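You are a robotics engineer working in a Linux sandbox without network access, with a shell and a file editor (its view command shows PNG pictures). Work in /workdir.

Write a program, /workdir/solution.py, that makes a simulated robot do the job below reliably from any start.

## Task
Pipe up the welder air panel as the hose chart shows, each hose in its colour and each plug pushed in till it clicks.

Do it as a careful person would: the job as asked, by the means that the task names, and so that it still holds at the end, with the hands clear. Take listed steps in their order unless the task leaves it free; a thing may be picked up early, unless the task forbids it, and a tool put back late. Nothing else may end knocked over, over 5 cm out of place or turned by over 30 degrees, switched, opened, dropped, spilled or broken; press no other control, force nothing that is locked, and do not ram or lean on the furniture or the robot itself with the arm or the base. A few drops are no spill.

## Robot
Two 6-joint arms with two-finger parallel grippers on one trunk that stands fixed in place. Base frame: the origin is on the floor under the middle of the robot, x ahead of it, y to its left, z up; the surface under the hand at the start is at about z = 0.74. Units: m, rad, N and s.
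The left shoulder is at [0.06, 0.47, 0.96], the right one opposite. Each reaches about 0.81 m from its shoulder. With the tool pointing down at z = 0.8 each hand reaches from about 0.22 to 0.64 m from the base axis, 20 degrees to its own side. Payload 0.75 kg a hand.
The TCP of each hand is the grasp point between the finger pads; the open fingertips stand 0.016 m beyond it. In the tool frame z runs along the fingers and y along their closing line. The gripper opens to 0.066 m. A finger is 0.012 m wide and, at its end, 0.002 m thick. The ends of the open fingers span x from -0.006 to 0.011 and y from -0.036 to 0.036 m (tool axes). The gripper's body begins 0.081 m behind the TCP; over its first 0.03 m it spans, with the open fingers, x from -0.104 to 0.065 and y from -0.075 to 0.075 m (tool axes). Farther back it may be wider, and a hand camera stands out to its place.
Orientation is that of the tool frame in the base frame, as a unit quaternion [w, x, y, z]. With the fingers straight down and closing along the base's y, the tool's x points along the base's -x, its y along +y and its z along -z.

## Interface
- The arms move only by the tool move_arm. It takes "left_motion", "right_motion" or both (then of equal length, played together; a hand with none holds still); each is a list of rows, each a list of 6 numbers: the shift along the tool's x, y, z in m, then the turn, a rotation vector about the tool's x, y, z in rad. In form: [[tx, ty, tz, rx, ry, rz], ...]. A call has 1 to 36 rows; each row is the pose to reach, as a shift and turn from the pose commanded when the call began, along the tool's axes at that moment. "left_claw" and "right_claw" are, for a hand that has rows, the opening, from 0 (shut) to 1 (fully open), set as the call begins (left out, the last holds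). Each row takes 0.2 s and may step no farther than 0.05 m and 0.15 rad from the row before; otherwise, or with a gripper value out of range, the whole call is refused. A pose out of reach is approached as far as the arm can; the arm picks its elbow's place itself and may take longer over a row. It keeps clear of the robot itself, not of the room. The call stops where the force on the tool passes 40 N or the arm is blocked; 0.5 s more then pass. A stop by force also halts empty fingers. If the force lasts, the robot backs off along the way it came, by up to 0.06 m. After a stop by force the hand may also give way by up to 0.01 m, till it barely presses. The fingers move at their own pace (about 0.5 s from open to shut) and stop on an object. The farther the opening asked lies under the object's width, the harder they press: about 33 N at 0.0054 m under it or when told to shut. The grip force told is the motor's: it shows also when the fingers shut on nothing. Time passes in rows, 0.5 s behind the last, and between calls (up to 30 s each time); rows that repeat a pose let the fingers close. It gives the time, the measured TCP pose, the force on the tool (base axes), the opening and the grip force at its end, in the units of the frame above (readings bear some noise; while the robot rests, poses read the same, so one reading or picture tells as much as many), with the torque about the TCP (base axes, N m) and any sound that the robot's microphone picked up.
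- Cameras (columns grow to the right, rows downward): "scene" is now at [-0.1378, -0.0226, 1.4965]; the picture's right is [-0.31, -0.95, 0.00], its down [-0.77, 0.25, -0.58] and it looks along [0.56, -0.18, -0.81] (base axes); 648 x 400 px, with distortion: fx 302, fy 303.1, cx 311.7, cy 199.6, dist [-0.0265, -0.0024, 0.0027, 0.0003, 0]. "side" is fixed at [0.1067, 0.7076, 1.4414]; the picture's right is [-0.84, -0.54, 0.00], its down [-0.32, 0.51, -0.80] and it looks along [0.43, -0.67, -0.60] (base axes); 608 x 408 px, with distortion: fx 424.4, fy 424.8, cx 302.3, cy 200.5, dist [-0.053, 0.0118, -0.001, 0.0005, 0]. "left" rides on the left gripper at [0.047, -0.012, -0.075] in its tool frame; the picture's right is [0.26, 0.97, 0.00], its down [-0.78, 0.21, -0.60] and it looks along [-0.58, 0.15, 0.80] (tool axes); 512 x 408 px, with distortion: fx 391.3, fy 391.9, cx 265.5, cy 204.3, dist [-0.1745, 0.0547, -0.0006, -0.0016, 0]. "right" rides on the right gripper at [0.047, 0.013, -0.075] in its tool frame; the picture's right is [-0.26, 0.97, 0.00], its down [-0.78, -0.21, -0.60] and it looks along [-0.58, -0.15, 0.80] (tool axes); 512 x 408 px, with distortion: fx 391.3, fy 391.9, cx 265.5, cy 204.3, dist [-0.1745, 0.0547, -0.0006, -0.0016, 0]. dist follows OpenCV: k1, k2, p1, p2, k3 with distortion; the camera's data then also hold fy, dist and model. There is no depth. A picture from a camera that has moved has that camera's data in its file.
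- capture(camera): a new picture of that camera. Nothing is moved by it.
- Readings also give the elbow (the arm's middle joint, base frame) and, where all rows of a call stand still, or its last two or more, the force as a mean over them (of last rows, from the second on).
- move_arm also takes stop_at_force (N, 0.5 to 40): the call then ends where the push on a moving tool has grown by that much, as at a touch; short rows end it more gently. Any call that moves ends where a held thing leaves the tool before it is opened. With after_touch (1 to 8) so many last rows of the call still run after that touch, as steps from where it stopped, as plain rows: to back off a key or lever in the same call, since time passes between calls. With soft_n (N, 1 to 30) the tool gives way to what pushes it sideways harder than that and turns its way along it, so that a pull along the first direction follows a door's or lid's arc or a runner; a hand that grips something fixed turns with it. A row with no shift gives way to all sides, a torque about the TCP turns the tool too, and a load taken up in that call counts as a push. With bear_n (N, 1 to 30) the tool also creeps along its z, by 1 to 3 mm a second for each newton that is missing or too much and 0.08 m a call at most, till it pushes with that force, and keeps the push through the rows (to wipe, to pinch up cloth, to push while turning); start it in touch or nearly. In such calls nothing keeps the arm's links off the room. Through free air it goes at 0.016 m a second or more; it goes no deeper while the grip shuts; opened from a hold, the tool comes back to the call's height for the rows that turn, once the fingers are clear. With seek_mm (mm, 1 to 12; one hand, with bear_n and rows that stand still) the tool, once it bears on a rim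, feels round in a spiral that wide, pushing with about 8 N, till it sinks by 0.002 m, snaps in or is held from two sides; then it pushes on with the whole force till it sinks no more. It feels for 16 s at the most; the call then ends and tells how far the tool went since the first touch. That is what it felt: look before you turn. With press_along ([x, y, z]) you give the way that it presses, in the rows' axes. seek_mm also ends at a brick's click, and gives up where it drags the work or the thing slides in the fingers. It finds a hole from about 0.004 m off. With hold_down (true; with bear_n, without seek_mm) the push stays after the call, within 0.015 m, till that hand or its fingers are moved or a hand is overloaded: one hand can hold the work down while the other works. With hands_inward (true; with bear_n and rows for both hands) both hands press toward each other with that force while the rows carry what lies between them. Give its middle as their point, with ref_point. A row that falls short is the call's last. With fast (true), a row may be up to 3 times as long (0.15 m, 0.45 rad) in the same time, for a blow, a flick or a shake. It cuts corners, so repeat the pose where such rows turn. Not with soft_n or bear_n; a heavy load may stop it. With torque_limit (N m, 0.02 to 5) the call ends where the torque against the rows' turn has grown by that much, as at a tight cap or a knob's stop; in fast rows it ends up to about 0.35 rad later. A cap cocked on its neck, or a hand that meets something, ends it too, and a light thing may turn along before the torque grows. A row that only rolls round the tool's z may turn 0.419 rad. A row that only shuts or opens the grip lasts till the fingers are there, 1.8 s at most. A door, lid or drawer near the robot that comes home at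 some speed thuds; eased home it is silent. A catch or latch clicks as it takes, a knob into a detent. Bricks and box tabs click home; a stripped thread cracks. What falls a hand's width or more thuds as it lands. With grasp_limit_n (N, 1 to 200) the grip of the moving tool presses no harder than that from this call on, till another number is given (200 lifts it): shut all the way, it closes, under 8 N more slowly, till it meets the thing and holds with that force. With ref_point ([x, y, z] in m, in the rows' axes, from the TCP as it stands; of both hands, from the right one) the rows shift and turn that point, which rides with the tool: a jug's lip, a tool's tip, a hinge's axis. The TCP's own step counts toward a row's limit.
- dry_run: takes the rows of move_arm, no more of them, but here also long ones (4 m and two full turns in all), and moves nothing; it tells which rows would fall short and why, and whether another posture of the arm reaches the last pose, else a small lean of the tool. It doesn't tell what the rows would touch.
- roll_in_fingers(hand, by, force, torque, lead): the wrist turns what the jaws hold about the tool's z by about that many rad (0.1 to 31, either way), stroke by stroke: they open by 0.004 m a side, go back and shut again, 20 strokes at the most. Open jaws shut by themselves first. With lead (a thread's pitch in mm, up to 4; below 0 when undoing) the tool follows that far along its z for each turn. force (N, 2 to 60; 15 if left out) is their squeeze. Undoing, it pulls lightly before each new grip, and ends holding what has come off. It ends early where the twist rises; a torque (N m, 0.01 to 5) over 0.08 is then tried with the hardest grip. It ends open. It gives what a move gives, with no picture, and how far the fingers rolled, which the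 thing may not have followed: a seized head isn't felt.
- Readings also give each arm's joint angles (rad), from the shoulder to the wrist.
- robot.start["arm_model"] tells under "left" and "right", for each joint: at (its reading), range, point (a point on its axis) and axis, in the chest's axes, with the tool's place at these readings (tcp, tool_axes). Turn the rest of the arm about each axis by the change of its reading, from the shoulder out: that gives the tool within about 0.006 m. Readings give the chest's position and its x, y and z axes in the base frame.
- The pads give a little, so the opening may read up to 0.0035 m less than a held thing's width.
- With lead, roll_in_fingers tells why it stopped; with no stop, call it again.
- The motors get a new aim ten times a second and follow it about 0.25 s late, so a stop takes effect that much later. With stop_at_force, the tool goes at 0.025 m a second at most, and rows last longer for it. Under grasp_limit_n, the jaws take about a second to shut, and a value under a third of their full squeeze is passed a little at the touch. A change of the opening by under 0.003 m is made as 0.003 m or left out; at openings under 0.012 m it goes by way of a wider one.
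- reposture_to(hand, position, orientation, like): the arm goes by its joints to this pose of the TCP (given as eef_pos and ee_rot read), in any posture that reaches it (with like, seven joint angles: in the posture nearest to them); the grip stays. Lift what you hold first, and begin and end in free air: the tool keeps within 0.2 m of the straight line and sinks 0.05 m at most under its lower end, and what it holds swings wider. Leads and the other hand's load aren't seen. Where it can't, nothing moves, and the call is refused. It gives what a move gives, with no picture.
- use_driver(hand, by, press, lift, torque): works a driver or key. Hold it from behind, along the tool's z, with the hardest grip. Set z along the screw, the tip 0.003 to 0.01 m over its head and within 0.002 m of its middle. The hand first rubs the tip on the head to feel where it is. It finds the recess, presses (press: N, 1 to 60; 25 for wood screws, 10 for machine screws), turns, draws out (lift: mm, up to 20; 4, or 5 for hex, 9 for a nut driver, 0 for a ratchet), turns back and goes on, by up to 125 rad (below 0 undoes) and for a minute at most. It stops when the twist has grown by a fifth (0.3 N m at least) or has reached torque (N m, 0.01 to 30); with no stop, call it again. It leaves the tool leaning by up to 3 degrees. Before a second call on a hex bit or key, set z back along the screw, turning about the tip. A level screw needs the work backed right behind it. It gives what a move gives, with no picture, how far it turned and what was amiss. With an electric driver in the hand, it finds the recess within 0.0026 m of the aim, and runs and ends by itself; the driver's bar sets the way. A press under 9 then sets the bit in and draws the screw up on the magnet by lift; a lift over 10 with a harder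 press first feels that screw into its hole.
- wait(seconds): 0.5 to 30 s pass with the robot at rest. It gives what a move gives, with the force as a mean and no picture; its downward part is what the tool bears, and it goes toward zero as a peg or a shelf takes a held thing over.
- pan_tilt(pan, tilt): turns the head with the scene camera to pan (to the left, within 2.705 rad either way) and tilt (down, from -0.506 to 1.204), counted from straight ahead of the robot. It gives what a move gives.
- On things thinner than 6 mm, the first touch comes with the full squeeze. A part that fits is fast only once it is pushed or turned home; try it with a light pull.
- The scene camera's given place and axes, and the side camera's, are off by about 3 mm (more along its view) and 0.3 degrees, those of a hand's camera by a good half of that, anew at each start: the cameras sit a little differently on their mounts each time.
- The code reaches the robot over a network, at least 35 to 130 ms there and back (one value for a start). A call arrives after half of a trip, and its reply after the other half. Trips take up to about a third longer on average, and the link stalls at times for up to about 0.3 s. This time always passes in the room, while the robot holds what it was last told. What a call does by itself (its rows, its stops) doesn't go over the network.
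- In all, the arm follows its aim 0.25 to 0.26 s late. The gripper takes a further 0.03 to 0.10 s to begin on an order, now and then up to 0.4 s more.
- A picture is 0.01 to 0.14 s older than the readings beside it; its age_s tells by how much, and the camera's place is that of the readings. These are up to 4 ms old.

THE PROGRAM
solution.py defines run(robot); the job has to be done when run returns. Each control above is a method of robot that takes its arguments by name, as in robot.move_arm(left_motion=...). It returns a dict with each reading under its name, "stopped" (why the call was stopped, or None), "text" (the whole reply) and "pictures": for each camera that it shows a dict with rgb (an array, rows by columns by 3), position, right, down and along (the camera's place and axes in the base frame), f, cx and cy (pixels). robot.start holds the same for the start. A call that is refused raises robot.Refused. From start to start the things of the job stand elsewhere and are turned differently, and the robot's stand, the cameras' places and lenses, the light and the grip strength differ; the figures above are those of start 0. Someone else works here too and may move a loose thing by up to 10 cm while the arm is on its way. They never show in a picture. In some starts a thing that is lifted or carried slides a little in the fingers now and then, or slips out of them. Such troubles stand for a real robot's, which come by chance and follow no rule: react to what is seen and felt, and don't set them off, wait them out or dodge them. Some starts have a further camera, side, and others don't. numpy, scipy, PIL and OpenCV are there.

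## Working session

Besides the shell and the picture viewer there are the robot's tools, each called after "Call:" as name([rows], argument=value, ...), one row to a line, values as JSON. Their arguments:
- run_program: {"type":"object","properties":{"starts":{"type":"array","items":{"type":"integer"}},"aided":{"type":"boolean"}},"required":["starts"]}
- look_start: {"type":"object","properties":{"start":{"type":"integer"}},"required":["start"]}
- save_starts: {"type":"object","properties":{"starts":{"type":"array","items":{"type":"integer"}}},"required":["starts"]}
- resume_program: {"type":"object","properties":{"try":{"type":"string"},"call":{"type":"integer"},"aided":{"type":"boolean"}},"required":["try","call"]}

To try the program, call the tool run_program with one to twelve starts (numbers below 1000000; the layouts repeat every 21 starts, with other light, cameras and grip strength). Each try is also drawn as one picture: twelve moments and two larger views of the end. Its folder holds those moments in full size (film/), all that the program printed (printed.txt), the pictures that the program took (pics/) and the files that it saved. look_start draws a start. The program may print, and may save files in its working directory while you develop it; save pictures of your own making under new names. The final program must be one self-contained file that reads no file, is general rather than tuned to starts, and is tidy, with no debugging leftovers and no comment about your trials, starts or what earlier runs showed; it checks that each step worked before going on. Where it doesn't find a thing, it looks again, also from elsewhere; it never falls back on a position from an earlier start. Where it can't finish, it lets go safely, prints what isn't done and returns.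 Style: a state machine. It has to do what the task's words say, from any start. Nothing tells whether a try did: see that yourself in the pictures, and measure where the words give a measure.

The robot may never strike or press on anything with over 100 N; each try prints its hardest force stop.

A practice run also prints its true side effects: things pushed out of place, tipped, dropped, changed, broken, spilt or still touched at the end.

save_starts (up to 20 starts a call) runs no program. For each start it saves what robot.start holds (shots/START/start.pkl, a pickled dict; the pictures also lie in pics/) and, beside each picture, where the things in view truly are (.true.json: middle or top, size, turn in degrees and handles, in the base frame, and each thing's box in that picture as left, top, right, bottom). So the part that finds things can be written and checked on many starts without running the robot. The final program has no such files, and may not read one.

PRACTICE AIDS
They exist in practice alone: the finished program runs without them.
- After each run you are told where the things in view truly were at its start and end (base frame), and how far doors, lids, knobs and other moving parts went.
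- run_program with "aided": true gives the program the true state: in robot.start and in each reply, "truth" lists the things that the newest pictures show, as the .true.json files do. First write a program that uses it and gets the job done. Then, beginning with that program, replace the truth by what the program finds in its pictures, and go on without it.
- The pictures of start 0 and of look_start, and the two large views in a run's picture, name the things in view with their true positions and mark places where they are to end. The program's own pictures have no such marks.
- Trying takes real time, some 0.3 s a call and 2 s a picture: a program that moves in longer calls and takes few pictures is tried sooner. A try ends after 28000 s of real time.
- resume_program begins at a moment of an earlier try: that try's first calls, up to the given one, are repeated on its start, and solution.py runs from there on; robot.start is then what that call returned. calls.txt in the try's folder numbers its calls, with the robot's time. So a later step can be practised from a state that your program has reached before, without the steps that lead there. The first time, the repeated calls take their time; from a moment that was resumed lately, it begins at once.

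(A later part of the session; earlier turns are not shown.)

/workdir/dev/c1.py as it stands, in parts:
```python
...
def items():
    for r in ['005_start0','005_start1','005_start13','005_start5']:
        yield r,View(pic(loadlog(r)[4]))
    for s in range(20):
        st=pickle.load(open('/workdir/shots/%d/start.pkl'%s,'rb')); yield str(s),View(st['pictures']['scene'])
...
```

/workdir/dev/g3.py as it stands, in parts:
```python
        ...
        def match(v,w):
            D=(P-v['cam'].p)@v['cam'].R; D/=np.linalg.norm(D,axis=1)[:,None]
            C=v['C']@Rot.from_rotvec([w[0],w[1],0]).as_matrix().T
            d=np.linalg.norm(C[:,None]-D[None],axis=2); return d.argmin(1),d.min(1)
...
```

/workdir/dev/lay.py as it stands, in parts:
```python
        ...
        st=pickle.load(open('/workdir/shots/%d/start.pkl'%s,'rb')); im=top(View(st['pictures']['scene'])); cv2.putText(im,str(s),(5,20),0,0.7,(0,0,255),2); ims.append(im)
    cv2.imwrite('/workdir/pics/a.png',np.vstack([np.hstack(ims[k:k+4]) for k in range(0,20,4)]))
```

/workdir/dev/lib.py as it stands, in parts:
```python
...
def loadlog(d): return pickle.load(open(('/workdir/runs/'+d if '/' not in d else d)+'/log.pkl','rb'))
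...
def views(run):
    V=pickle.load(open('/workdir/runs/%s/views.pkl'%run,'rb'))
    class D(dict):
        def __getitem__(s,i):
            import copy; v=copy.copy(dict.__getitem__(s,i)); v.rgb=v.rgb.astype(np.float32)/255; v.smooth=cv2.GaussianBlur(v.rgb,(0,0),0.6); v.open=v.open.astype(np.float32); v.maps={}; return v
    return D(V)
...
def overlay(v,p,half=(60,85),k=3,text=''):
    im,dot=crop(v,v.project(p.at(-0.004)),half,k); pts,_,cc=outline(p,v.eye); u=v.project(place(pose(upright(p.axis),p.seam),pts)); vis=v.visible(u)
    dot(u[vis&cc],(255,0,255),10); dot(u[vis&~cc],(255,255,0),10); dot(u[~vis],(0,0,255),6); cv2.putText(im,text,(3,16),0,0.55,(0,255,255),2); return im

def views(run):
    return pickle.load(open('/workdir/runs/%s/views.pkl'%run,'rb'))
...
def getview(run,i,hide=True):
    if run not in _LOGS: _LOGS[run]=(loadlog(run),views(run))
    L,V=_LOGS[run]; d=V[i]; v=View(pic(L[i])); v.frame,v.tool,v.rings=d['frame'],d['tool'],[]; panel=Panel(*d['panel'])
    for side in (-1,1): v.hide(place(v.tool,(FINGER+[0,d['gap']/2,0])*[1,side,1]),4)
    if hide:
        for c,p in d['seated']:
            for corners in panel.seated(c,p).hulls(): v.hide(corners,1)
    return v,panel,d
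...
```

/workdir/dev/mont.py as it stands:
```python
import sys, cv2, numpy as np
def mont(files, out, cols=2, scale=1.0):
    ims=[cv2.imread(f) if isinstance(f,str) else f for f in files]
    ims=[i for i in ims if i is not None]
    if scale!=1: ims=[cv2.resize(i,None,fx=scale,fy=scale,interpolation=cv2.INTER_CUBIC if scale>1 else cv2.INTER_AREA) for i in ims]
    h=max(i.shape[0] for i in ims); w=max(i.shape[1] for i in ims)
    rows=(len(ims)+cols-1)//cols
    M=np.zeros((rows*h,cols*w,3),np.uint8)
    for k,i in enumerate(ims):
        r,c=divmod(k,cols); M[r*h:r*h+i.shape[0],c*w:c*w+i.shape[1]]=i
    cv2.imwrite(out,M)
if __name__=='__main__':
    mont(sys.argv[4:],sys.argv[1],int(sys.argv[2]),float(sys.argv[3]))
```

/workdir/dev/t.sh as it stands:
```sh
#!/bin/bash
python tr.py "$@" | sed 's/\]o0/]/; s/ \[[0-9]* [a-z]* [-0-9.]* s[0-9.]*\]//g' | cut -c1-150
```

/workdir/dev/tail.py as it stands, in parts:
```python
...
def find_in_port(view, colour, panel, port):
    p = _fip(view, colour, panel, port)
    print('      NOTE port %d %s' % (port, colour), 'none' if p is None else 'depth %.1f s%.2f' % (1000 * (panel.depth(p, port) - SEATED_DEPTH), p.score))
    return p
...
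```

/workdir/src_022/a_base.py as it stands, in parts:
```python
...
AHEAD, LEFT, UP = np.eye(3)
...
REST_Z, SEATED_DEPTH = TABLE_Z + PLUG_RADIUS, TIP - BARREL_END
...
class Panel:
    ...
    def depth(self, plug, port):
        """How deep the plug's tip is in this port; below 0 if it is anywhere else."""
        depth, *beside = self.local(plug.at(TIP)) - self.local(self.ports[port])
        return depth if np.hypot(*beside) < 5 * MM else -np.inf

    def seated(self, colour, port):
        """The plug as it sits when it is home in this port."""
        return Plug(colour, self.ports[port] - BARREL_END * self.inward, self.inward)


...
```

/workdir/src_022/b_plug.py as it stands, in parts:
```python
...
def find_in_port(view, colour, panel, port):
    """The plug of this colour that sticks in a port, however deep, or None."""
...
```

```bash
cd /workdir/dev; cat ../src/c_arm.py ../src/b_panel.py
```

```text
# ---------------------------------------------------------------- the arms

class Chain:
    """The kinematics of one arm: swing, lift and elbow, then a wrist of twist, bend and spin."""

    USED = [0, 1, 3, 4, 5, 6]

    def __init__(self, model, chest, side):
        points = np.vstack([model["point"], model["tcp"]])[[1, 3, 5, 7]] + chest
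        self.signs = np.array([-side, 1, 1, -side, 1, -side])
        self.low, self.high = np.array(model["range"])[self.USED].T
        self.shoulder = points[0]
        self.upper, self.fore, self.hand = np.linalg.norm(np.diff(points, axis=0), axis=1)
        upper = (points[1] - points[0]) @ turn(UP * self.signs[0] * model["at"][0])
        self.crank = np.arctan2(upper[0], upper[2]) - model["at"][1]

    def forward(self, joints):
        swing, lift, elbow, twist, bend, spin = joints * self.signs
        base = turn(UP * swing)
        upper, fore = base @ turn(LEFT * (lift + self.crank)), base @ turn(LEFT * (lift + elbow))
        axes = fore @ turn(UP * twist) @ turn(LEFT * bend) @ turn(UP * spin)
        return pose(axes, self.shoulder + self.upper * upper[:, 2] + self.fore * fore[:, 2] + self.hand * axes[:, 2])

    def inverse(self, tool, branch):
        """The joint angles for a tool pose with the wrist bent to this side (1 or -1), or None."""
        wrist = tool[:3, 3] - self.hand * tool[:3, 2] - self.shoulder
        span = np.linalg.norm(wrist)
        if not 0.05 < span < self.upper + self.fore:
            return None
        swing, slope = np.arctan2(wrist[1], wrist[0]), np.arccos(wrist[2] / span)
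        excess = (self.upper ** 2 - self.fore ** 2) / span
        lift = slope - np.arccos((span + excess) / (2 * self.upper)) - self.crank
        pitch = slope + np.arccos((span - excess) / (2 * self.fore))
        rest = (turn(UP * swing) @ turn(LEFT * pitch)).T @ tool[:3, :3]
        twist = np.arctan2(branch * rest[1, 2], branch * rest[0, 2])
        spin = np.arctan2(branch * rest[2, 1], -branch * rest[2, 0])
        bend = branch * np.arccos(np.clip(rest[2, 2], -1, 1))
        return self.signs * [swing, lift, pitch - lift, twist, bend, spin]


class Calibration:
    """A Kalman filter over the panel's place and, per arm, its joints' errors and its camera's seat.

    A joint's error is a lasting zero and a play that changes as the arm moves.
    """

    PANEL = np.array([8 * MM, 7 * MM, 0.012, 0.5 * MM])
    ZEROS = np.array([0.025, 0.01, 0.01, 0.05, 0.04, 0.05])
    PLAY = np.array([0.0015, 0.0015, 0.0015, 0.003, 0.003, 0.003])
    SEAT = np.array([2 * MM] * 3 + [0.003] * 3)

    def __init__(self, panel):
        self.state = np.concatenate([panel, np.zeros(36)])
        self.spread = np.diag(np.concatenate([self.PANEL] + [self.ZEROS, self.PLAY, self.SEAT] * 2) ** 2)
        self.postures = dict.fromkeys(HANDS, np.zeros(6))

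    @property
    def panel(self):
        return Panel(*self.state[:4])

    @staticmethod
    def slots(arm):
        return np.append(np.arange(4), 4 + 18 * HANDS.index(arm.hand) + np.arange(18))

    def errors(self, arm):
        return self.state[self.slots(arm)[4:16]].reshape(2, 6).sum(0)

    def frames(self, arm, values=None):
        """The true poses of the arm's tool and camera."""
        values = self.state[self.slots(arm)] if values is None else values
        tool = arm.chain.forward(arm.joints + values[4:10] + values[10:16])
        return tool, tool @ pose(turn(values[19:22]), values[16:19]) @ arm.mount

    def fade(self, arm):
        """Forgets the play as far as the arm has moved since its last picture."""
        kept = 0.95 * np.exp(-np.linalg.norm(arm.joints - self.postures[arm.hand]) / 0.5)
        play = self.slots(arm)[10:16]
        self.postures[arm.hand] = arm.joints
        self.state[play] *= kept
        self.spread[play] *= kept
        self.spread[:, play] *= kept
        self.spread[play, play] += (1 - kept ** 2) * self.PLAY ** 2

    def learn(self, arm, view):
        """Learns from the rings in a hand picture; gives the ports whose rings it has used."""
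        slots = self.slots(arm)
        prior, spread = self.state[slots], self.spread[np.ix_(slots, slots)]

        def expected(values):
            ports, camera = Panel(*values[:4]).ports, self.frames(arm, values)[1]
            distances = np.linalg.norm(ports - camera[:3, 3], axis=1)
            return np.column_stack([view.project(ports, camera), np.log(distances)]).ravel()

        def fit(rings):
            rows = np.concatenate([3 * port + np.arange(3) for port in rings])
            readings = np.concatenate([ring[0] for ring in rings.values()])
            noise, values = block_diag(*[ring[1] for ring in rings.values()]), prior
            for _ in range(3):
                slopes = jacobian(expected, values)[rows]
                surprise = readings - expected(values)[rows] + slopes @ (values - prior)
                weight = np.linalg.inv(slopes @ spread @ slopes.T + noise)
                values = prior + spread @ slopes.T @ weight @ surprise
            return surprise @ weight @ surprise, slopes, weight, surprise

        panel = self.panel
        seen = [(spot[0], measure_ring(view, panel, place(panel.frame, np.append(0, spot))))
                for spot in spot_rings(view, panel)]
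        seen = [(across, ring) for across, ring in seen if ring is not None]
        namings = set()
        for shift in np.arange(-0.05, 0.051, 0.004):
            misses = np.abs(np.array([across + shift for across, _ in seen])[:, None] - Panel.SIDEWAYS)
            namings.add(tuple((k, row.argmin()) for k, row in enumerate(misses) if row.min() < 0.012))
        fits = []
        for naming in namings - {()}:
            rings = {port: seen[k][1] for k, port in naming}
            cost, *rest = fit(rings)
            if cost < 25 + 8 * len(rings):
                fits.append((cost - 20 * len(rings), rings, rest))
        if not fits:
            return []
        _, rings, (slopes, weight, surprise) = min(fits, key=lambda entry: entry[0])
        gain = self.spread[:, slots] @ slopes.T @ weight
        self.state = self.state + gain @ surprise
        self.spread = self.spread - gain @ slopes @ self.spread[slots]
        return sorted(rings)


class Arm:
    """One arm: what it reads, where it truly is, what it holds, and moves in true poses."""

    # How far each joint gives way to a torque, in rad per N m.
    GIVE = np.array([4.7, 3.6, 2.5, 16, 4.5, 30]) * 1e-3

    def __init__(self, robot, hand):
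        self.robot, self.hand = robot, hand
        self.side = 1 if hand == "left" else -1
        self.chain = Chain(robot.start["arm_model"][hand], robot.start["chest position"], self.side)
        self.calibration = self.held = None
        self.clicked = False
        self.take(robot.start)
        self.aim, self.astray = self.read, True
        self.mount = np.linalg.inv(self.read) @ View(robot.start["pictures"][hand]).frame

    def take(self, reply):
        w, x, y, z = reply[self.hand + "_ee_rot"]
        self.branch = 1 if reply[self.hand + "_joint angles"][5] > 0 else -1
        self.read = pose(Rotation.from_quat([x, y, z, w]).as_matrix(), reply[self.hand + "_eef_pos"])
        self.gap, self.clock = reply[self.hand + "_finger_gap"], reply["clock"]
        self.force = np.array(reply[self.hand + "_ft_force"])
        self.listen(reply)

    def listen(self, reply):
        """Notes whether a plug has clicked home, and has not popped out again."""
        heard = str(reply.get("heard"))
        self.clicked = (self.clicked or "snap" in heard or "click" in heard) and "pop" not in heard

    @property
    def joints(self):
        return self.chain.inverse(self.read, self.branch)

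    @property
    def errors(self):
        return np.zeros(6) if self.calibration is None else self.calibration.errors(self)

    @property
    def tool(self):
        return self.chain.forward(self.joints + self.errors)

    def lags(self, joints):
        """How far friction and weight make each joint trail its aim when it rises and when it falls."""
        lever = self.chain.upper * np.sin(joints[1] + self.chain.crank)
        return 1e-3 * np.array([[4, 1 - 25 * lever, 0.5, 2, 5, 1.5], [-4, -24 - 95 * lever, -11.5, -2, -4, -1.5]])

    def give(self, force, point):
        """How far each joint gives way when this point of the tool presses with this force."""
        return self.GIVE * (force @ jacobian(lambda joints: place(self.chain.forward(joints), point), self.joints + self.errors))

    def solve(self, goal, branch):
        """The joint readings at which the tool is truly at goal, or None if the arm works badly there."""
        joints = self.chain.inverse(goal, branch)
        if joints is None:
            return None
        joints = joints - self.errors
        inside = np.all((joints > self.chain.low + 0.04) & (joints < self.chain.high - 0.04))
        return joints if inside and joints[2] > 0.6 and branch * joints[4] > 0.2 and abs(joints[3]) < 2.5 else None

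    def resting(self, joints):
        """The pose to command so that the arm comes to rest at these joint readings."""
        return self.chain.forward(joints + self.lags(joints).mean(0))

    def jump(self, joints):
        """Goes to a posture by the joints, after which the commanded pose is known exactly."""
        if joints is None:
            raise Trouble("the pose is out of reach")
        aim = self.resting(joints)
        x, y, z, w = Rotation.from_matrix(aim[:3, :3]).as_quat().tolist()
        reply = self.robot.reposture_to(hand=self.hand, position=aim[:3, 3].tolist(), orientation=[w, x, y, z],
                                        like=np.insert(joints, 2, 0).tolist())
        self.take(reply)
        self.aim, self.astray = aim, False
        if reply["stopped"]:
            self.aim, self.astray = self.resting(self.joints), True
            raise Trouble("the arm was stopped: " + str(reply["stopped"]))

    def send(self, aims, opening=None):
        """Commands read poses, one a row."""
        steps = [np.linalg.inv(self.aim) @ aim for aim in aims]
        order = {self.hand + "_motion": [np.append(step[:3, 3], turn_vector(step[:3, :3])).tolist() for step in steps]}
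        if opening is not None:
            order[self.hand + "_claw"] = float(np.clip(opening / FULL_OPENING, 0, 1))
        reply = self.robot.move_arm(**order)
        self.take(reply)
        self.aim = aims[-1]
        if "now the measured one" in reply["text"]:
            self.aim, self.astray = self.resting(self.joints), True
        return reply

    @property
    def lead(self):
        """How far each joint's aim is ahead of it now."""
        return self.chain.inverse(self.aim, self.branch) - self.joints

    def slide(self, goal, lead, pulse=False):
        """One short step to a true pose with this lead, which is exact while no joint turns back.

        A pulse stays there for a moment only and takes the step back.
        """
        joints = self.chain.inverse(goal, self.branch)
        if joints is None:
            raise Trouble("the pose is out of reach")
        aim = self.chain.forward(joints - self.errors + lead)
        aims = [between(self.aim, aim, share) for share in shares(self.aim, aim, 0.04, 0.12)]
        return self.send(aims + [aim, aim] + aims[::-1] + [self.aim] if pulse else aims)

    def grip(self, opening):
        self.send([self.aim] * 2, opening)

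    def path(self, goals, step):
        """Joint angles along straight lines through true poses; bad stretches are bridged by the joints."""
        stations, tool = [self.joints], self.tool
        for goal in goals:
            for share in shares(tool, goal, step, 0.12):
                joints = self.solve(between(tool, goal, share), self.branch)
                if joints is not None:
                    count = int(np.abs(joints - stations[-1]).max() / 0.2) + 1
                    stations += list(np.linspace(stations[-1], joints, count + 1)[1:])
            tool = goal
        if joints is None:
            raise Trouble("the pose is out of reach")
        return stations

    def move(self, goals, step=0.028, opening=None):
        """Moves the tool through true poses, leading each joint by its lag."""
        stations = self.path(goals, step)
        way, aims = np.zeros(6), [self.aim]
        for before, joints in zip(stations, stations[1:]):
            way = np.where(np.abs(joints - before) > 7e-4, np.sign(joints - before), way)
            rising, falling = self.lags(joints)
            aim = self.chain.forward(joints + (rising * (1 + way) + falling * (1 - way)) / 2)
            aims += [between(aims[-1], aim, share) for share in shares(aims[-1], aim, 0.048, 0.145)]
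        for first in range(1, len(aims), 36):
            reply = self.send(aims[first:first + 36], opening)
            if reply["stopped"]:
                break
        return reply

    def travel(self, goals, **options):
        """A move through free air, which has to arrive."""
        reply = self.move(goals, **options)
        if reply["stopped"]:
            raise Trouble("the move was stopped: " + str(reply["stopped"]))
        if np.linalg.norm((self.tool - goals[-1])[:3, 3]) > 0.02:
            self.astray = True
            raise Trouble("the hand did not arrive")

    def feel(self, goals):
        """Goes down through true poses in short steps, until the fingers stand on something."""
        for goal in goals:
            before = self.aim
            self.slide(goal, self.lead)
            if self.force[2] > 9 or self.astray:
                break
        if self.force[2] > 9 and not self.astray:
            self.send([before])

    def look(self, hidden=()):
        """A picture from the hand's camera, placed where it truly is, with these plugs blanked out.

        It also measures how the held plug lies between the fingers.
        """
        reply = self.robot.capture(camera=self.hand)
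        self.listen(reply)
        view = View(reply["pictures"][self.hand])
        self.read = view.frame @ np.linalg.inv(self.mount)
        self.calibration.fade(self)
        view.tool, view.frame = self.calibration.frames(self)
        for side in (-1, 1):
            view.hide(place(view.tool, (FINGER + [0, self.gap / 2, 0]) * [1, side, 1]), 4)
        held = [] if self.held is None else [fit_held(view, self.held).moved(view.tool)]
        view.bare = view.open.copy()
        for plug in held + list(hidden):
            for corners in plug.hulls():
                view.hide(corners, 1)
        before = view.frame
        view.rings = self.calibration.learn(self, view)
        view.tool, view.frame = self.calibration.frames(self)
        for plug in held:
            self.held = plug.moved(np.linalg.inv(view.tool) @ view.frame @ np.linalg.inv(before))
        return view


def shares(first, second, step, angle):
    """Equal parts of the way between two poses, none longer than step or turning more than angle."""
    spin = np.linalg.norm(turn_vector(first[:3, :3].T @ second[:3, :3]))
    count = int(np.ceil(max(np.linalg.norm((second - first)[:3, 3]) / step, spin / angle, 1e-6)))
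    return np.arange(1, count + 1) / count


# ---------------------------------------------------------------- the panel

def find_panel(view):
    """The panel's (x, y, yaw, z) from its row of blue rings in a head picture, or None."""
    blue = (view.rgb[..., 2] - view.rgb[..., :2].mean(2)) / (view.rgb.mean(2) + 0.1)
    xs, ys = np.arange(0.3, 0.85, 2 * MM), np.arange(-0.7, 0.7, 2 * MM)
    z = TABLE_Z + PORT_HEIGHT
    plane = np.stack(np.broadcast_arrays(xs[:, None], ys[None], z), -1)
    flat = sample(np.minimum(blue, 0.5), view.project(plane))
    spots = ndimage.gaussian_filter(flat, 3) - ndimage.gaussian_filter(flat, 8)

    def rings(x, y, yaw):
        x, y, yaw = (np.asarray(value)[..., None] for value in (x, y, yaw))
        cells = np.stack([y + np.cos(yaw) * Panel.SIDEWAYS - ys[0], x - np.sin(yaw) * Panel.SIDEWAYS - xs[0]], -1)
        return sample(spots, cells / (2 * MM))

    best, spans = np.array([0.56, 0.0, 0.0]), np.array([0.16, 0.24, 0.3])
    for counts, cap in (((55, 81, 41), 0.04), ((9, 9, 9), 0.2), ((9, 9, 9), 0.2)):
        grid = np.meshgrid(*[middle + span * np.linspace(-1, 1, n) for middle, span, n in zip(best, spans, counts)])
        score = np.minimum(rings(*grid), cap).sum(-1)
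        best = np.array([values.flat[score.argmax()] for values in grid])
        spans = 3 * spans / counts
    return np.append(best, z) if np.sum(rings(*best) > 0.02) >= 13 else None


def spot_rings(view, panel):
    """Blue rings on the panel's face, as (sideways, upward) from its middle."""
    across = panel.local(view.eye)[1] + np.arange(-0.3, 0.3, MM)
    rise = np.arange(-0.06, 0.06, MM)
    pixels = view.project(panel.middle + across[None, :, None] * panel.left + rise[:, None, None] * UP)
    seen = view.visible(pixels).astype(np.float32)
    blue = sample(view.colour("blue"), pixels) * seen
    radius = np.hypot(*np.mgrid[-16:17, -16:17])
    parts = [(radius > 6.5) & (radius < 9.5), radius < 4.5, (radius > 12) & (radius < 15)]
    kernels = [part.astype(np.float32) / part.sum() for part in parts]
    band, hole, outside = (cv2.filter2D(blue, -1, kernel) / np.maximum(cv2.filter2D(seen, -1, kernel), least)
                           for kernel, least in zip(kernels, (0.6, 0.3, 0.4)))
    score = band - hole - 2 * outside
    rows, columns = np.nonzero((score == ndimage.maximum_filter(score, 21)) & (score > 0.45))
    return np.column_stack([across[columns], rise[rows]])


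def measure_ring(view, panel, centre):
    """Fits circles to the outer and inner rim of the ring near centre.

    Gives the ring's middle as (column, row, log of its distance) with the covariance of that, or None.
    """
    angles = np.linspace(0, 2 * np.pi, 48, endpoint=False)
    around = np.column_stack([np.cos(angles), np.sin(angles)])
    face = panel.frame[:3, 1:3].T
    radii = np.arange(2, 15, 0.2) * MM
    pixels = view.project(centre + radii[None, :, None] * (around @ face)[:, None])
    rgb = sample(view.rgb, pixels)
    slope = ndimage.gaussian_filter1d(rgb[..., 2] - rgb[..., :2].mean(-1), 2, axis=1, order=1)
    share = sample(view.colour("blue"), pixels)
    spokes = np.arange(len(angles))
    points, wanted = [], []
    for radius, sign in ((RING_RADIUS, -1), (RING_INSIDE, 1)):
        rise = sign * slope * (np.roll(share, -6 * sign, 1) > 0.4) * (np.roll(share, 6 * sign, 1) < 0.4)
        rim = (rise * (np.abs(radii - radius) < 3 * MM))[:, 4:-4].argmax(1) + 4
        near = np.maximum(rise[spokes[:, None], rim[:, None] + np.arange(-3, 4)], 0) ** 2
        found = (near[:, 3] > 0) & view.visible(pixels[spokes, rim])
        reach = radii[rim] + 0.2 * MM * (near @ np.arange(-3, 4)) / (near.sum(1) + 1e-12)
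        points += list((around * reach[:, None])[found])
        wanted += [radius] * found.sum()
    if len(points) < 24:
        return None
    points, wanted = np.array(points), np.array(wanted)

    middles = np.mgrid[-12:13, -12:13].reshape(2, -1).T * 0.25 * MM
    misses = np.linalg.norm(points[None] - middles[:, None], axis=2) - wanted
    circle = np.append(middles[np.minimum(np.abs(misses), 0.6 * MM).sum(1).argmin()], RING_RADIUS)
    pixel = np.linalg.norm(centre - view.eye) / view.focal[0]
    for limit in (0.8 * MM, 0.5 * MM, 0.3 * MM):
        miss = np.linalg.norm(points - circle[:2], axis=1) - wanted * circle[2] / RING_RADIUS
        good = np.abs(miss) < limit + 0.5 * pixel
        if good.sum() < 24 or np.sum(good & (wanted == RING_RADIUS)) < 12:
            return None
        slopes = np.column_stack([unit(points - circle[:2]), wanted / RING_RADIUS])[good]
        spread = np.linalg.inv(slopes.T @ slopes + np.diag([0, 0, 1.0]) + 1e-6 * np.eye(3))
        circle += spread @ (slopes.T @ miss[good] + [0, 0, RING_RADIUS - circle[2]])

    def reading(values):
        middle = centre + values[:2] @ face
        return np.append(view.project(middle), np.log(np.linalg.norm(middle - view.eye) * RING_RADIUS / values[2]))

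    change = jacobian(reading, circle)
    floor = np.diag([0.4, 0.4, 0.01 + 0.3 * pixel / RING_RADIUS]) ** 2
    return reading(circle), change @ spread @ change.T * pixel ** 2 + floor


def jacobian(function, values, step=1e-5):
    base = function(values)
    return np.column_stack([(function(values + step * axis) - base) / step for axis in np.eye(len(values))])
```

```bash
cd /workdir/dev; for s in 110 111; do echo == $s; grep -n -B1 -A1 'NOTE port . black' ../runs/022_start$s/trace.txt | cut -c1-120 | head -60; done
```

```text
== 110
297-  #151 look rings [1, 4, 5, 6, 7] 
298:      NOTE port 5 black depth -3.5 s0.74
299-      *5 black [-16 116 50]/2/0 s0.74  
--
306-  #155 look rings [5, 6, 7] 
307:      NOTE port 5 black depth -2.8 s0.76
308-      *5 black [-15 116 49]/2/-1 s0.76  
--
376-  #203 look rings [6, 7, 8] 
377:      NOTE port 6 black depth -4.1 s0.75
378-      *6 black [-16 63 49]/1/-0 s0.75  
--
383-  #205 look rings [4, 6] 
384:      NOTE port 6 black none
385-    move r [484 -52 909] err [1.7 -0.2 -5.0] F [8 7 -2] gap 38.5 q [0.84 0.58 1.35 -0.37 0.73 1.21]
--
440-  #232 look rings [1, 4, 6, 7, 8] 
441:      NOTE port 5 black depth 0.4 s0.76
442-      *5 black [-12 117 49]/0/-1 s0.76  
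--
449-  #236 look rings [5, 6, 7] 
450:      NOTE port 5 black depth 1.3 s0.76
451-      *5 black [-11 117 49]/1/0 s0.76  
== 111
590-  #347 look rings [5, 6, 8] 
591:      NOTE port 6 black depth -4.0 s0.69
592-      *6 black [-16 63 50]/1/0 s0.69  
--
600-  #351 look rings [6, 8] 
601:      NOTE port 6 black depth -5.1 s0.57
602-      *6 black [-17 63 50]/0/-0 s0.57  
--
636-  #369 look rings [5, 6, 8] 
637:      NOTE port 6 black depth -0.7 s0.73
638-      *6 black [-13 63 49]/1/-1 s0.73  
--
644-  #371 look rings [6, 8] 
645:      NOTE port 6 black depth -1.4 s0.68
646-      *6 black [-13 63 50]/0/0 s0.68  
--
744-  #437 look rings [5, 6, 8, 9] 
745:      NOTE port 6 black depth -2.5 s0.65
746-      *6 black [-14 62 50]/2/0 s0.65  
--
748-  #439 look rings [5, 6] 
749:      NOTE port 6 black depth -2.4 s0.64
750-      *6 black [-14 62 50]/2/1 s0.64  
--
758-  #443 look rings [6, 8] 
759:      NOTE port 6 black depth -2.9 s0.71
760-      *6 black [-15 62 50]/2/-0 s0.71  
```

```bash
cd /workdir/dev; cat > p1.py <<'E'
from lib import *
# p1.py cols run:look:colour:port ...
ims=[]
for a in sys.argv[2:]:
    run,i,col,port=a.split(':'); i=int(i); port=int(port); run=run if '_' in run else '022_start'+run
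    v,panel,d=getview(run,i); home=panel.seated(col,port)
    p=find_in_port(v,col,panel,port)
    t='%s %s'%(a,'none' if p is None else '%.1f s%.2f'%(1000*(panel.depth(p,port)-SEATED_DEPTH),p.score)); print(t)
    im=overlay(v,p or home,(70,80),2,''); im=np.ascontiguousarray(im[::-1,::-1]); cv2.putText(im,t,(3,14),0,0.42,(0,255,255),1); ims.append(im)
c=int(sys.argv[1])
while len(ims)%c: ims.append(ims[0]*0)
cv2.imwrite('/workdir/pics/a.png',np.vstack([np.hstack(ims[k:k+c]) for k in range(0,len(ims),c)]))
E
python p1.py 4 108:395:black:6 108:397:black:6 108:434:black:6 108:438:black:6 110:203:black:6 110:205:black:6 111:351:black:6 111:443:black:6
```

```text
108:395:black:6 -4.1 s0.72
108:397:black:6 none
108:434:black:6 -4.0 s0.74
108:438:black:6 -4.0 s0.72
110:203:black:6 -4.1 s0.75
110:205:black:6 none
111:351:black:6 -5.1 s0.57
111:443:black:6 -2.9 s0.71
```

View /workdir/pics/a.png

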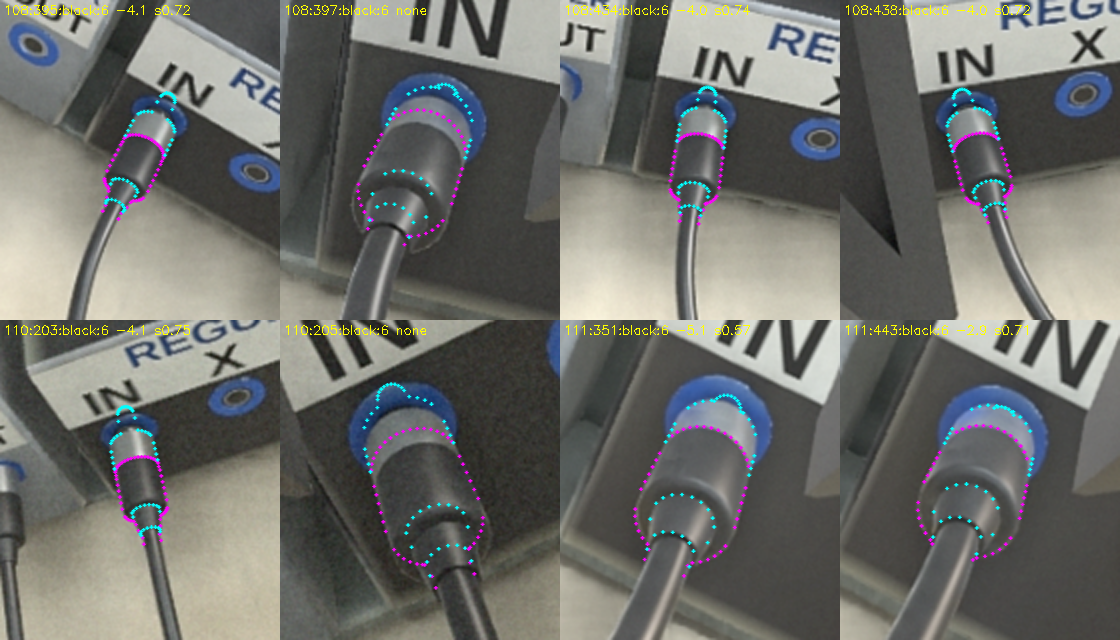

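```bash
cd /workdir/dev; awk '/ t=581 /,/ t=658 /' ../runs/022_start111/trace.txt | cut -c1-230 | grep -v 'feel err' | sed -n 8,90p; python - <<'E'
from lib import *
L=loadlog('022_start111')
for i in range(424,455):
    n,kw,d=L[i]; print(i,n,round(d['clock'],1),d.get('heard'),str(d.get('stopped'))[:60])
E
```

```text
    move r [497 14 802] err [3.4 -1.0 -3.7] F [-7 -10 3] gap 14.7 q [0.95 0.96 1.07 -0.67 0.68 1.41]
    push tip [-13.5 3.3 0.5] F [-8.2 -11.5 2.1] gap 14.7 f -
    push tip [-8.6 2.9 2.3] F [-8.3 -11.7 2.1] gap 14.7 f -
  #422 look rings [5, 6] held [0.6 0.6 -0.7] pitch 0.1 yaw 0.0 s 0.71 tip [-5.2 2.6 1.2]
    push tip [-5.5 2.6 1.4] F [1.9 2.7 2.2] gap 14.7 f -
    push tip [-4.6 -0.6 -1.7] F [2.5 4.7 1.7] gap 14.7 f -
    push tip [-1.8 -2.1 -0.8] F [-7.2 -10.2 2.1] gap 14.7 f -
INSERT black6 t=600 #425 
    push tip [1.5 0.8 2.6] F [-9.5 -12.7 1.5] gap 14.7 f 0
    push tip [4.6 0.2 0.5] F [-8.9 -13.0 2.4] gap 14.7 f 0
    push tip [6.9 -0.4 -0.5] F [-10.9 -13.8 2.4] gap 14.7 f 0
PUSH black6 t=602 #428 
    push tip [14.5 -0.5 -0.6] F [3.0 1.2 3.0] gap 14.7 f 24
    push tip [17.1 -0.6 -0.6] F [17.5 18.5 0.2] gap 14.7 f 32
    #431 move_arm  stopped in row 7 (right hand): the force on the tool passed its limit at 40 N (the readings are from after the stop); the commanded pose is now the measured one
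    push tip [16.6 -0.8 -0.0] F [-1.4 -3.8 -4.7] gap 14.8 f 41
RELEASE black6 t=608 #431 
    move r [529 9 799] err [0.1 -0.0 0.0] F [-3 -4 -4] gap 14.8 q [0.90 1.00 0.98 -0.65 0.67 1.32]
    grip gap 23.8 force 0.0
    #434 reposture_to  
    move r [507 2 880] err [-3.2 -0.5 -4.6] F [1 0 -6] gap 23.8 q [0.93 0.80 1.09 -0.60 0.77 1.26]
CHOOSE  t=612 #435 
FIND black6 t=612 #435 
    move r [394 -0 935] err [0.5 0.5 -1.3] F [8 11 -1] gap 65.6 q [0.96 0.58 1.18 -0.04 1.05 1.04]
  #437 look rings [5, 6, 8, 9] 
      NOTE port 6 black depth -2.5 s0.65
      *6 black [-14 62 50]/2/0 s0.65  
    move r [379 14 937] err [-1.4 0.2 -1.0] F [-8 -13 -3] gap 65.6 q [0.98 0.67 1.00 0.04 1.26 0.44]
  #439 look rings [5, 6] 
      NOTE port 6 black depth -2.4 s0.64
      *6 black [-14 62 50]/2/1 s0.64  
       5 black [-56 -68 8]/-38/1 s0.77  
CHOOSE  t=617 #439 
PLAN black6 t=617 #439 
APPROACH black6 t=617 #439 
    move r [300 -470 970] err [-0.1 2.5 -0.8] F [9 0 -0] gap 65.6 q [0.01 -0.34 2.23 0.01 1.28 -0.07]
    move l [475 26 933] err [-1.8 3.8 -5.4] F [-6 10 -0] gap 65.7 q [0.98 0.59 1.34 -0.80 0.79 1.61]
    move l [496 21 828] err [-1.2 4.1 -6.3] F [-6 9 3] gap 38.7 q [0.95 0.81 1.33 -0.99 0.64 1.85]
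  #443 look rings [6, 8] 
      NOTE port 6 black depth -2.9 s0.71
      *6 black [-15 62 50]/2/-0 s0.71  
GRASP black6 t=630 #443 l b1 tilt 0.75 roll -0.24 skew 0.0 open 27 cost 1.6 at [-15 62 50]/2/-0 s0.71
    move l [513 17 811] err [-1.1 3.4 -5.3] F [-8 10 3] gap 26.7 q [0.93 0.88 1.23 -0.93 0.64 1.76]
    grip gap 14.5 force 32.8
ALIGN black6 t=635 #449 roll -0.24
    #450 move_arm  stopped in row 3 (left hand): the force on the tool passed its limit at 40 N (the readings are from after the stop); the commanded pose is now the measured one
    move l [493 13 803] err [19.4 3.3 3.4] F [-15 16 11] gap 6.1 q [0.93 0.89 1.21 -0.94 0.64 1.76]
align, black plug for port 7: the move was stopped: stopped in row 3 (left hand): the force on the tool passed its limit at 40 N (the readings are from after the stop); the commanded pose is now the measured one
RECOVER black6 t=636 #450 
SET_DOWN black6 t=636 #450 
    #451 move_arm  stopped in row 3 (left hand): the held thing left the tool; the commanded pose is now the measured one
    move l [439 49 761] err [37.8 -32.5 42.9] F [-1 3 1] gap 0.0 q [0.99 0.83 1.34 -1.03 0.64 1.90]
    grip gap 24.0 force 0.0
    #453 reposture_to  
    move l [457 21 880] err [-1.7 -0.9 -1.1] F [0 1 -6] gap 24.0 q [1.02 0.65 1.40 -0.90 0.73 1.77]
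    laid [-100 98 8]/0/0 s0.00
CHOOSE  t=642 #454 
FIND black6 t=642 #454 
    move l [392 -39 904] err [0.1 2.4 -2.7] F [-10 11 -2] gap 65.5 q [0.91 0.72 1.06 0.30 1.06 0.83]
  #456 look rings [5, 6, 8, 9, 10] 
       8 green [-114 -187 8]/9/1 s0.83  
       10 green [-117 -150 8]/4/1 s0.88  
      *6 black [-56 -67 7]/-38/0 s0.89  
CHOOSE  t=645 #456 
PLAN black6 t=645 #456 
APPROACH black6 t=645 #456 
    move l [300 470 970] err [1.7 0.4 -0.0] F [9 0 1] gap 65.5 q [-0.00 -0.34 2.22 -0.01 1.29 0.04]
    move r [450 -85 896] err [-1.0 2.7 -5.1] F [-7 -12 0] gap 65.6 q [1.00 0.77 1.09 -0.66 1.38 1.76]
    move r [466 -96 791] err [-0.2 2.9 -2.8] F [-7 -10 4] gap 38.6 q [0.97 0.93 1.14 -0.71 1.20 1.89]
  #460 look rings [10, 11, 12] 
      *6 black [-54 -69 7]/-37/1 s0.74  
GRASP black6 t=658 #460 r b1 tilt 0.65 roll 0.06 skew 0.0 open 27 cost 2.3 at [-54 -69 7]/-37/1 s0.74 land [-28 123 8]/8/0 s0.00 over 0
424 move_arm 598.8 None None
425 move_arm 599.6 None None
426 move_arm 600.4 None None
427 move_arm 601.1 None None
428 move_arm 601.9 None None
429 move_arm 603.9 None None
430 move_arm 605.9 None None
431 move_arm 608.3 None stopped in row 7 (right hand): the force on the tool passed 
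432 move_arm 609.0 None None
433 move_arm 610.0 None None
434 reposture_to 610.8 None None
435 move_arm 612.4 None None
436 move_arm 613.9 None NoneTraceback (most recent call last):
  File "<stdin>", line 4, in <module>
KeyError: 'clock'
```

```bash
cd /workdir/dev; cat > s2.py <<'E'
import re,glob,sys,collections
# per plug: the sequence of pushes, in-port depth readings, clicks
H=collections.Counter()
for f in sorted(sum([glob.glob('/workdir/runs/%s_start*/trace.txt'%r) for r in sys.argv[1:]],[])):
    seq=collections.defaultdict(list); cur=None; st=None
    for l in open(f):
        m=re.match(r'([A-Z_]+) (\w*) t=',l)
        if m:
            st=m.group(1); cur=m.group(2) or cur
            if st=='PUSH': seq[cur].append('P')
            if st=='UNPLUG': seq[cur].append('U')
            if st=='ALIGN' and prev=='GRASP': seq[cur].append('A')
            prev=st; continue
        m=re.search(r'NOTE port (\d+) (\w+) (none|depth (\S+))',l)
        if m and st!='INSPECT': seq[m.group(2)+m.group(1)].append(m.group(4) or 'n')
        if 'heard: snap' in l and cur: seq[cur].append('!')
        if 'heard: pop' in l and cur: seq[cur].append('pop')
        if 'SEATED' in l:
            m=re.match(r'\s+\*?(\d+) (\w+)',l); seq[m.group(2)+m.group(1)].append('S')
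    for k,s in seq.items():
        key=''.join(x for x in s if x in('P','!','U','A','S'))
        H[key]+=1
        if key not in('P!','!','PP!','P!UP!','PP!UP!') or 'n' in s: print(f.split('/')[3],k,' '.join(s)[:150])
print(H.most_common())
E
python s2.py 017 018 020 022
```

```text
017_start54 yellow9 n n P !
017_start54 red12 pop
017_start55 black5 P -2.6 -1.5 A P !
017_start59 blue14 P -0.9 -0.5 A -2.4 -1.7 P !
017_start59 red15 P n n n n n n n n n n n n n n n n n n n P !
017_start61 green10 P n n -11.2 A P !
017_start65 red15 P -1.2 -0.7 A n n n -1.2 -2.1 -1.9 P !
017_start65 red12 P -4.0 n P !
018_start66 red1 P -0.7 0.2 P ! n P !
018_start66 blue0 P ! n P -4.3 -4.0 P -1.0 S
018_start77 black6 P -3.4 n P !
020_start100 blue3 P -4.3 -3.7 P ! -1.1 -0.1 U pop P ! -0.7 0.1 U pop P !
020_start90 black6 P n P -1.6 S
020_start92 yellow4 P -2.4 -1.7 P ! -0.9 -0.5 U pop P ! 0.4 0.5 U pop P -2.1 -2.0 P !
020_start93 green8 P ! -0.5 -0.8 P -1.0 -0.4 P -0.8 S -0.8 S 0.2 S
020_start94 blue0 P ! -0.7 0.7 U pop
020_start98 red2 P ! 0.3 1.2 U pop P -1.0 0.0 P ! 0.3 1.1 U pop P !
022_start102 yellow11 P -3.8 -2.8 P ! -0.2 0.8 U pop P -1.1 -0.6 A -1.5 -1.5 P !
022_start105 green10 P -3.3 -3.2 A P -1.0 S
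022_start105 yellow7 P ! -0.2 -1.4 U pop P -3.5 -5.3 P !
022_start107 blue3 P ! 0.0 1.2 U pop P ! -0.1 1.0 U pop P !
022_start107 red15 P -3.3 -3.1 A P ! -0.6 0.5 U pop P !
022_start108 black6 P -4.1 n
022_start108 black5 P ! 1.1 1.4 U pop ! n P ! 0.0 0.8 U pop P n
022_start109 blue0 P -3.2 -2.9 P -2.0 -1.8 P !
022_start109 red15 P ! 0.5 0.0 U pop P ! 0.0 -0.4 U pop P !
022_start110 black5 P -3.5 -2.8 P ! 0.4 1.3 U pop
022_start110 black6 P -4.1 n
022_start110 green8 P ! 0.1 -1.2 U pop P -2.6 -3.8 P !
022_start111 red1 P -3.0 -2.7 P -3.0 -2.2 P -0.8 S
022_start111 black6 P -4.0 -5.1 P ! -0.7 -1.4 U pop P -2.5 -2.4 -2.9 A
022_start111 green8 P ! 0.1 -0.6 U pop
022_start113 blue14 P -1.9 -1.7 P -0.8 S
[('P!', 635), ('PP!', 73), ('P!UP!', 15), ('PAP!', 4), ('PPS', 2), ('P!U', 2), ('PP!UP!', 2), ('P!UPP!', 2), ('P!UP!UP!', 2), ('P', 2), ('', 1), ('PP!P!', 1), ('P!PPS', 1), ('PP!UP!UP!', 1), ('PP!UP!UPP!', 1), ('P!PPSSS', 1), ('P!UPP!UP!', 1), ('PP!UPAP!', 1), ('PAPS', 1), ('PAP!UP!', 1), ('P!U!P!UP', 1), ('PPP!', 1), ('PP!U', 1), ('PPPS', 1), ('PP!UPA', 1)]
```

```bash
cd /workdir; ls runs/022_start113/film runs/022_start113/pics | head -40; head -c 600 runs/022_start113/calls.txt; for s in 102 103 104 105 106 107 109 112 113; do cat runs/022_start$s/printed.txt; done; cd dev; for s in 111 113 105; do V=1 ./t.sh 022_start$s | grep -A3 -E '^(red1|blue14|green10) ' | grep -E '^\w|f[0-9]' | cut -c1-10,10-150 | head -0; done; python - <<'E'
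import re
for run,who in (('111','red1'),('113','blue14'),('105','green10')):
    on=False
    for l in open('/workdir/runs/022_start%s/trace.txt'%run):
        m=re.match(r'([A-Z_]+) (\w*) t=',l)
        if m: on=m.group(1) in('PUSH',) and m.group(2)==who
        if on: print(run,l.rstrip()[:100])
E
```

```text
runs/022_start113/film:
00_0s.png
01_40s.png
02_84s.png
03_126s.png
04_182s.png
05_258s.png
06_394s.png
07_543s.png
08_710s.png
09_832s.png
10_974s.png
11_1072s.png

runs/022_start113/pics:
000_left.json
000_left.png
000_right.json
000_right.png
000_scene.json
000_scene.png
000_side.json
000_side.png
005_scene.json
005_scene.png
007_right.json
007_right.png
009_right.json
009_right.png
012_right.json
012_right.png
016_left.json
016_left.png
018_left.json
018_left.png
021_left.json
021_left.png
025_right.json
025_right.png
028_right.json
1 2.2 s reposture_to
2 4.1 s reposture_to
3 5.4 s pan_tilt
4 5.5 s capture
5 7.0 s move_arm
6 7.1 s capture
7 10.0 s move_arm
8 10.1 s capture
9 13.6 s move_arm
10 13.7 s capture
11 18.4 s move_arm
12 20.8 s move_arm
13 20.9 s capture
14 24.2 s move_arm
15 24.3 s capture
16 28.8 s move_arm
17 28.9 s capture
18 39.5 s move_arm
19 41.7 s move_arm
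20 41.8 s capture
21 48.6 s move_arm
22 48.7 s capture
23 50.2 s move_arm
24 51.0 s move_arm
25 51.8 s move_arm
26 52.6 s move_arm
27 53.4 s move_arm
28 54.2 s move_arm
29 55.0 s move_arm
30 56.2 s move_arm
31 61.0 s move_arm
32 65.2 s move_arm
33 66.9 ALL seated 16 setbacks 9 clock 1089 real 1464 
ALL seated 16 setbacks 2 clock 899 real 1171 
ALL seated 16 setbacks 7 clock 1071 real 1445 
ALL seated 16 setbacks 20 clock 1460 real 1980 
ALL seated 16 setbacks 4 clock 1034 real 1386 
ALL seated 16 setbacks 13 clock 1335 real 1794 
ALL seated 16 setbacks 6 clock 1030 real 1385 
ALL seated 16 setbacks 4 clock 1000 real 1327 
ALL seated 16 setbacks 9 clock 1072 real 1456 
111 PUSH red1 t=217 #130
111     push tip [12.7 0.4 -0.4] F [4.1 -2.1 2.7] gap 14.4 f 24
111     push tip [14.1 0.4 -1.1] F [5.2 -5.1 2.6] gap 14.4 f 32
111     #133 move_arm  stopped in row 4 (left hand): the force on the tool passed its limit at 40 N (the
111     push tip [15.0 0.4 -0.8] F [-3.8 3.2 1.6] gap 14.4 f 41
111 PUSH red1 t=239 #148
111     push tip [13.8 -0.8 -1.2] F [-8.9 1.6 4.8] gap 14.4 f 27
111     push tip [16.0 -1.1 -0.5] F [-4.7 0.7 3.1] gap 14.4 f 37
111     push tip [17.8 -1.3 0.0] F [7.0 -6.2 3.7] gap 14.4 f 48
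111 PUSH red1 t=260 #165
111     push tip [14.1 -0.7 -1.8] F [-13.6 4.0 6.6] gap 14.6 f 27
111     push tip [15.8 -0.8 -1.0] F [0.9 -2.4 5.5] gap 14.6 f 37
111     #168 move_arm  stopped in row 4 (left hand): the force on the tool passed its limit at 40 N (the
111     push tip [17.3 -1.2 -0.6] F [-3.3 0.5 1.7] gap 14.6 f 48
113 PUSH blue14 t=931 #675
113     push tip [13.0 0.8 -0.4] F [1.4 1.0 1.6] gap 14.9 f 24
113     push tip [15.3 0.8 -0.9] F [13.1 2.8 -2.4] gap 14.9 f 32
113     push tip [15.2 0.8 -0.7] F [17.4 1.7 -4.5] gap 14.9 f 41
113 PUSH blue14 t=953 #692
113     push tip [14.5 -1.6 -1.3] F [-12.7 -2.0 4.6] gap 14.6 f 27
113     push tip [15.6 -1.7 -0.6] F [-4.8 -1.2 3.7] gap 14.6 f 37
113     #695 move_arm  stopped in row 4 (right hand): the force on the tool passed its limit at 40 N (th
113     push tip [16.1 -1.8 -0.1] F [1.3 0.1 4.1] gap 14.6 f 48
105 PUSH green10 t=909 #574
105     push tip [12.4 -0.1 -1.5] F [-11.8 -3.0 2.4] gap 14.8 f 24
105     push tip [15.0 -0.3 -1.2] F [-3.9 1.8 1.4] gap 14.8 f 32
105     push tip [17.1 -0.6 -0.4] F [1.6 4.2 -0.1] gap 14.8 f 41
105 PUSH green10 t=942 #601
105     push tip [12.3 -0.3 1.5] F [-1.6 0.1 3.6] gap 14.4 f 27
105     #603 move_arm  stopped in row 4 (right hand): the force on the tool passed its limit at 40 N (th
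105     push tip [13.3 0.2 0.8] F [-4.4 -5.4 1.8] gap 14.4 f 37
105     #604 move_arm  stopped in row 4 (right hand): the force on the tool passed its limit at 40 N (th
105     push tip [16.7 0.1 0.3] F [0.6 -1.2 2.4] gap 14.4 f 48
```

```bash
cd /workdir/dev; sed -n 164,170p ../runs/022_start111/calls.txt; python - <<'E'
from lib import *
L=loadlog('022_start111')
for i in range(163,171):
    n,kw,d=L[i]; print(i,n,d.get('clock'),d.get('heard'),str(d.get('stopped'))[:60],d.get('left_ft_force'),d.get('left_eef_pos'))
print(L[168][2]['text'])
st=L[0][2]; print(st.keys())
print(views('022_start111')[158]['panel'], views('022_start111')[158]['hand'])
E
ls x*.py
```

```text
164 258.7 s move_arm
165 259.5 s move_arm
166 261.1 s move_arm
167 262.9 s move_arm
168 264.3 s move_arm
169 265.0 s move_arm
170 266.2 s move_arm
163 move_arm 257.6 None None [-1.8, -0.2, 3.3] [0.5251, 0.264, 0.8011]
164 move_arm 258.7 None None [-3.2, 0.5, 4.6] [0.5249, 0.2634, 0.8011]
165 move_arm 259.5 None None [-12.9, 5.8, 4.4] [0.525, 0.2633, 0.8009]
166 move_arm 261.1 None None [-13.6, 4.0, 6.6] [0.5251, 0.2628, 0.8008]
167 move_arm 262.9 None None [0.9, -2.4, 5.5] [0.5268, 0.2628, 0.8012]
168 move_arm 264.3 None stopped in row 4 (left hand): the force on the tool passed i [-3.3, 0.5, 1.7] [0.5283, 0.2628, 0.8016]
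169 move_arm 265.0 None None [-2.1, 1.5, 0.4] [0.5282, 0.2628, 0.8017]
170 move_arm 266.2 None None [-3.5, 2.9, -0.4] [0.5279, 0.2629, 0.8015]
clock: 264.3
left_eef_pos: [0.5283, 0.2628, 0.8016]
left_ee_rot: [0.259, -0.009, 0.966, 0.011]
left_ft_force: [-3.3, 0.5, 1.7]
left_wrist_torque: [-0.2, -0.3, -0.06]
left_finger_gap: 0.0146
left_gripper_force: 33.0
left_joint angles: [0.524, 0.559, 0.0, 1.78, -0.686, 0.443, 1.115]
left_elbow: [0.241, 0.3648, 1.1828]
right_eef_pos: [0.2998, -0.4694, 0.9754]
right_ee_rot: [-0.006, -0.035, 0.999, 0.002]
right_ft_force: [-1.0, -0.5, 0.7]
right_wrist_torque: [0.03, -0.05, -0.02]
right_finger_gap: 0.066
right_gripper_force: 0.2
right_joint angles: [0.0, -0.342, 0.0, 2.208, 0.003, 1.29, -0.072]
right_elbow: [0.0161, -0.47, 1.2629]
left joints allow a turn about the tool's z of: [4.189, -1.92]
chest position: [-0.0002, 0.0, 0.9599]
chest axes: [[1.0, 0.0, 0.0001], [0.0, 1.0, 0.0], [-0.0001, 0.0, 1.0]]
head pan, tilt: [0.0, 0.782]
stops so far: 2, the hardest at 40 N
stopped in row 4 (left hand): the force on the tool passed its limit at 40 N (the readings are from after the stop); the commanded pose is now the measured one
dict_keys(['stopped', 'text', 'clock', 'left_eef_pos', 'left_ee_rot', 'left_ft_force', 'left_wrist_torque', 'left_finger_gap', 'left_gripper_force', 'left_joint angles', 'left_elbow', 'right_eef_pos', 'right_ee_rot', 'right_ft_force', 'right_wrist_torque', 'right_finger_gap', 'right_gripper_force', 'right_joint angles', 'right_elbow', 'chest position', 'chest axes', 'head pan, tilt', 'arm_model', 'pictures'])
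[ 0.5522 -0.0491  0.002   0.79  ] left
x1.py
x2.py
x20.py
x21.py
x22.py
x3.py
x30.py
x4.py
x40.py
```

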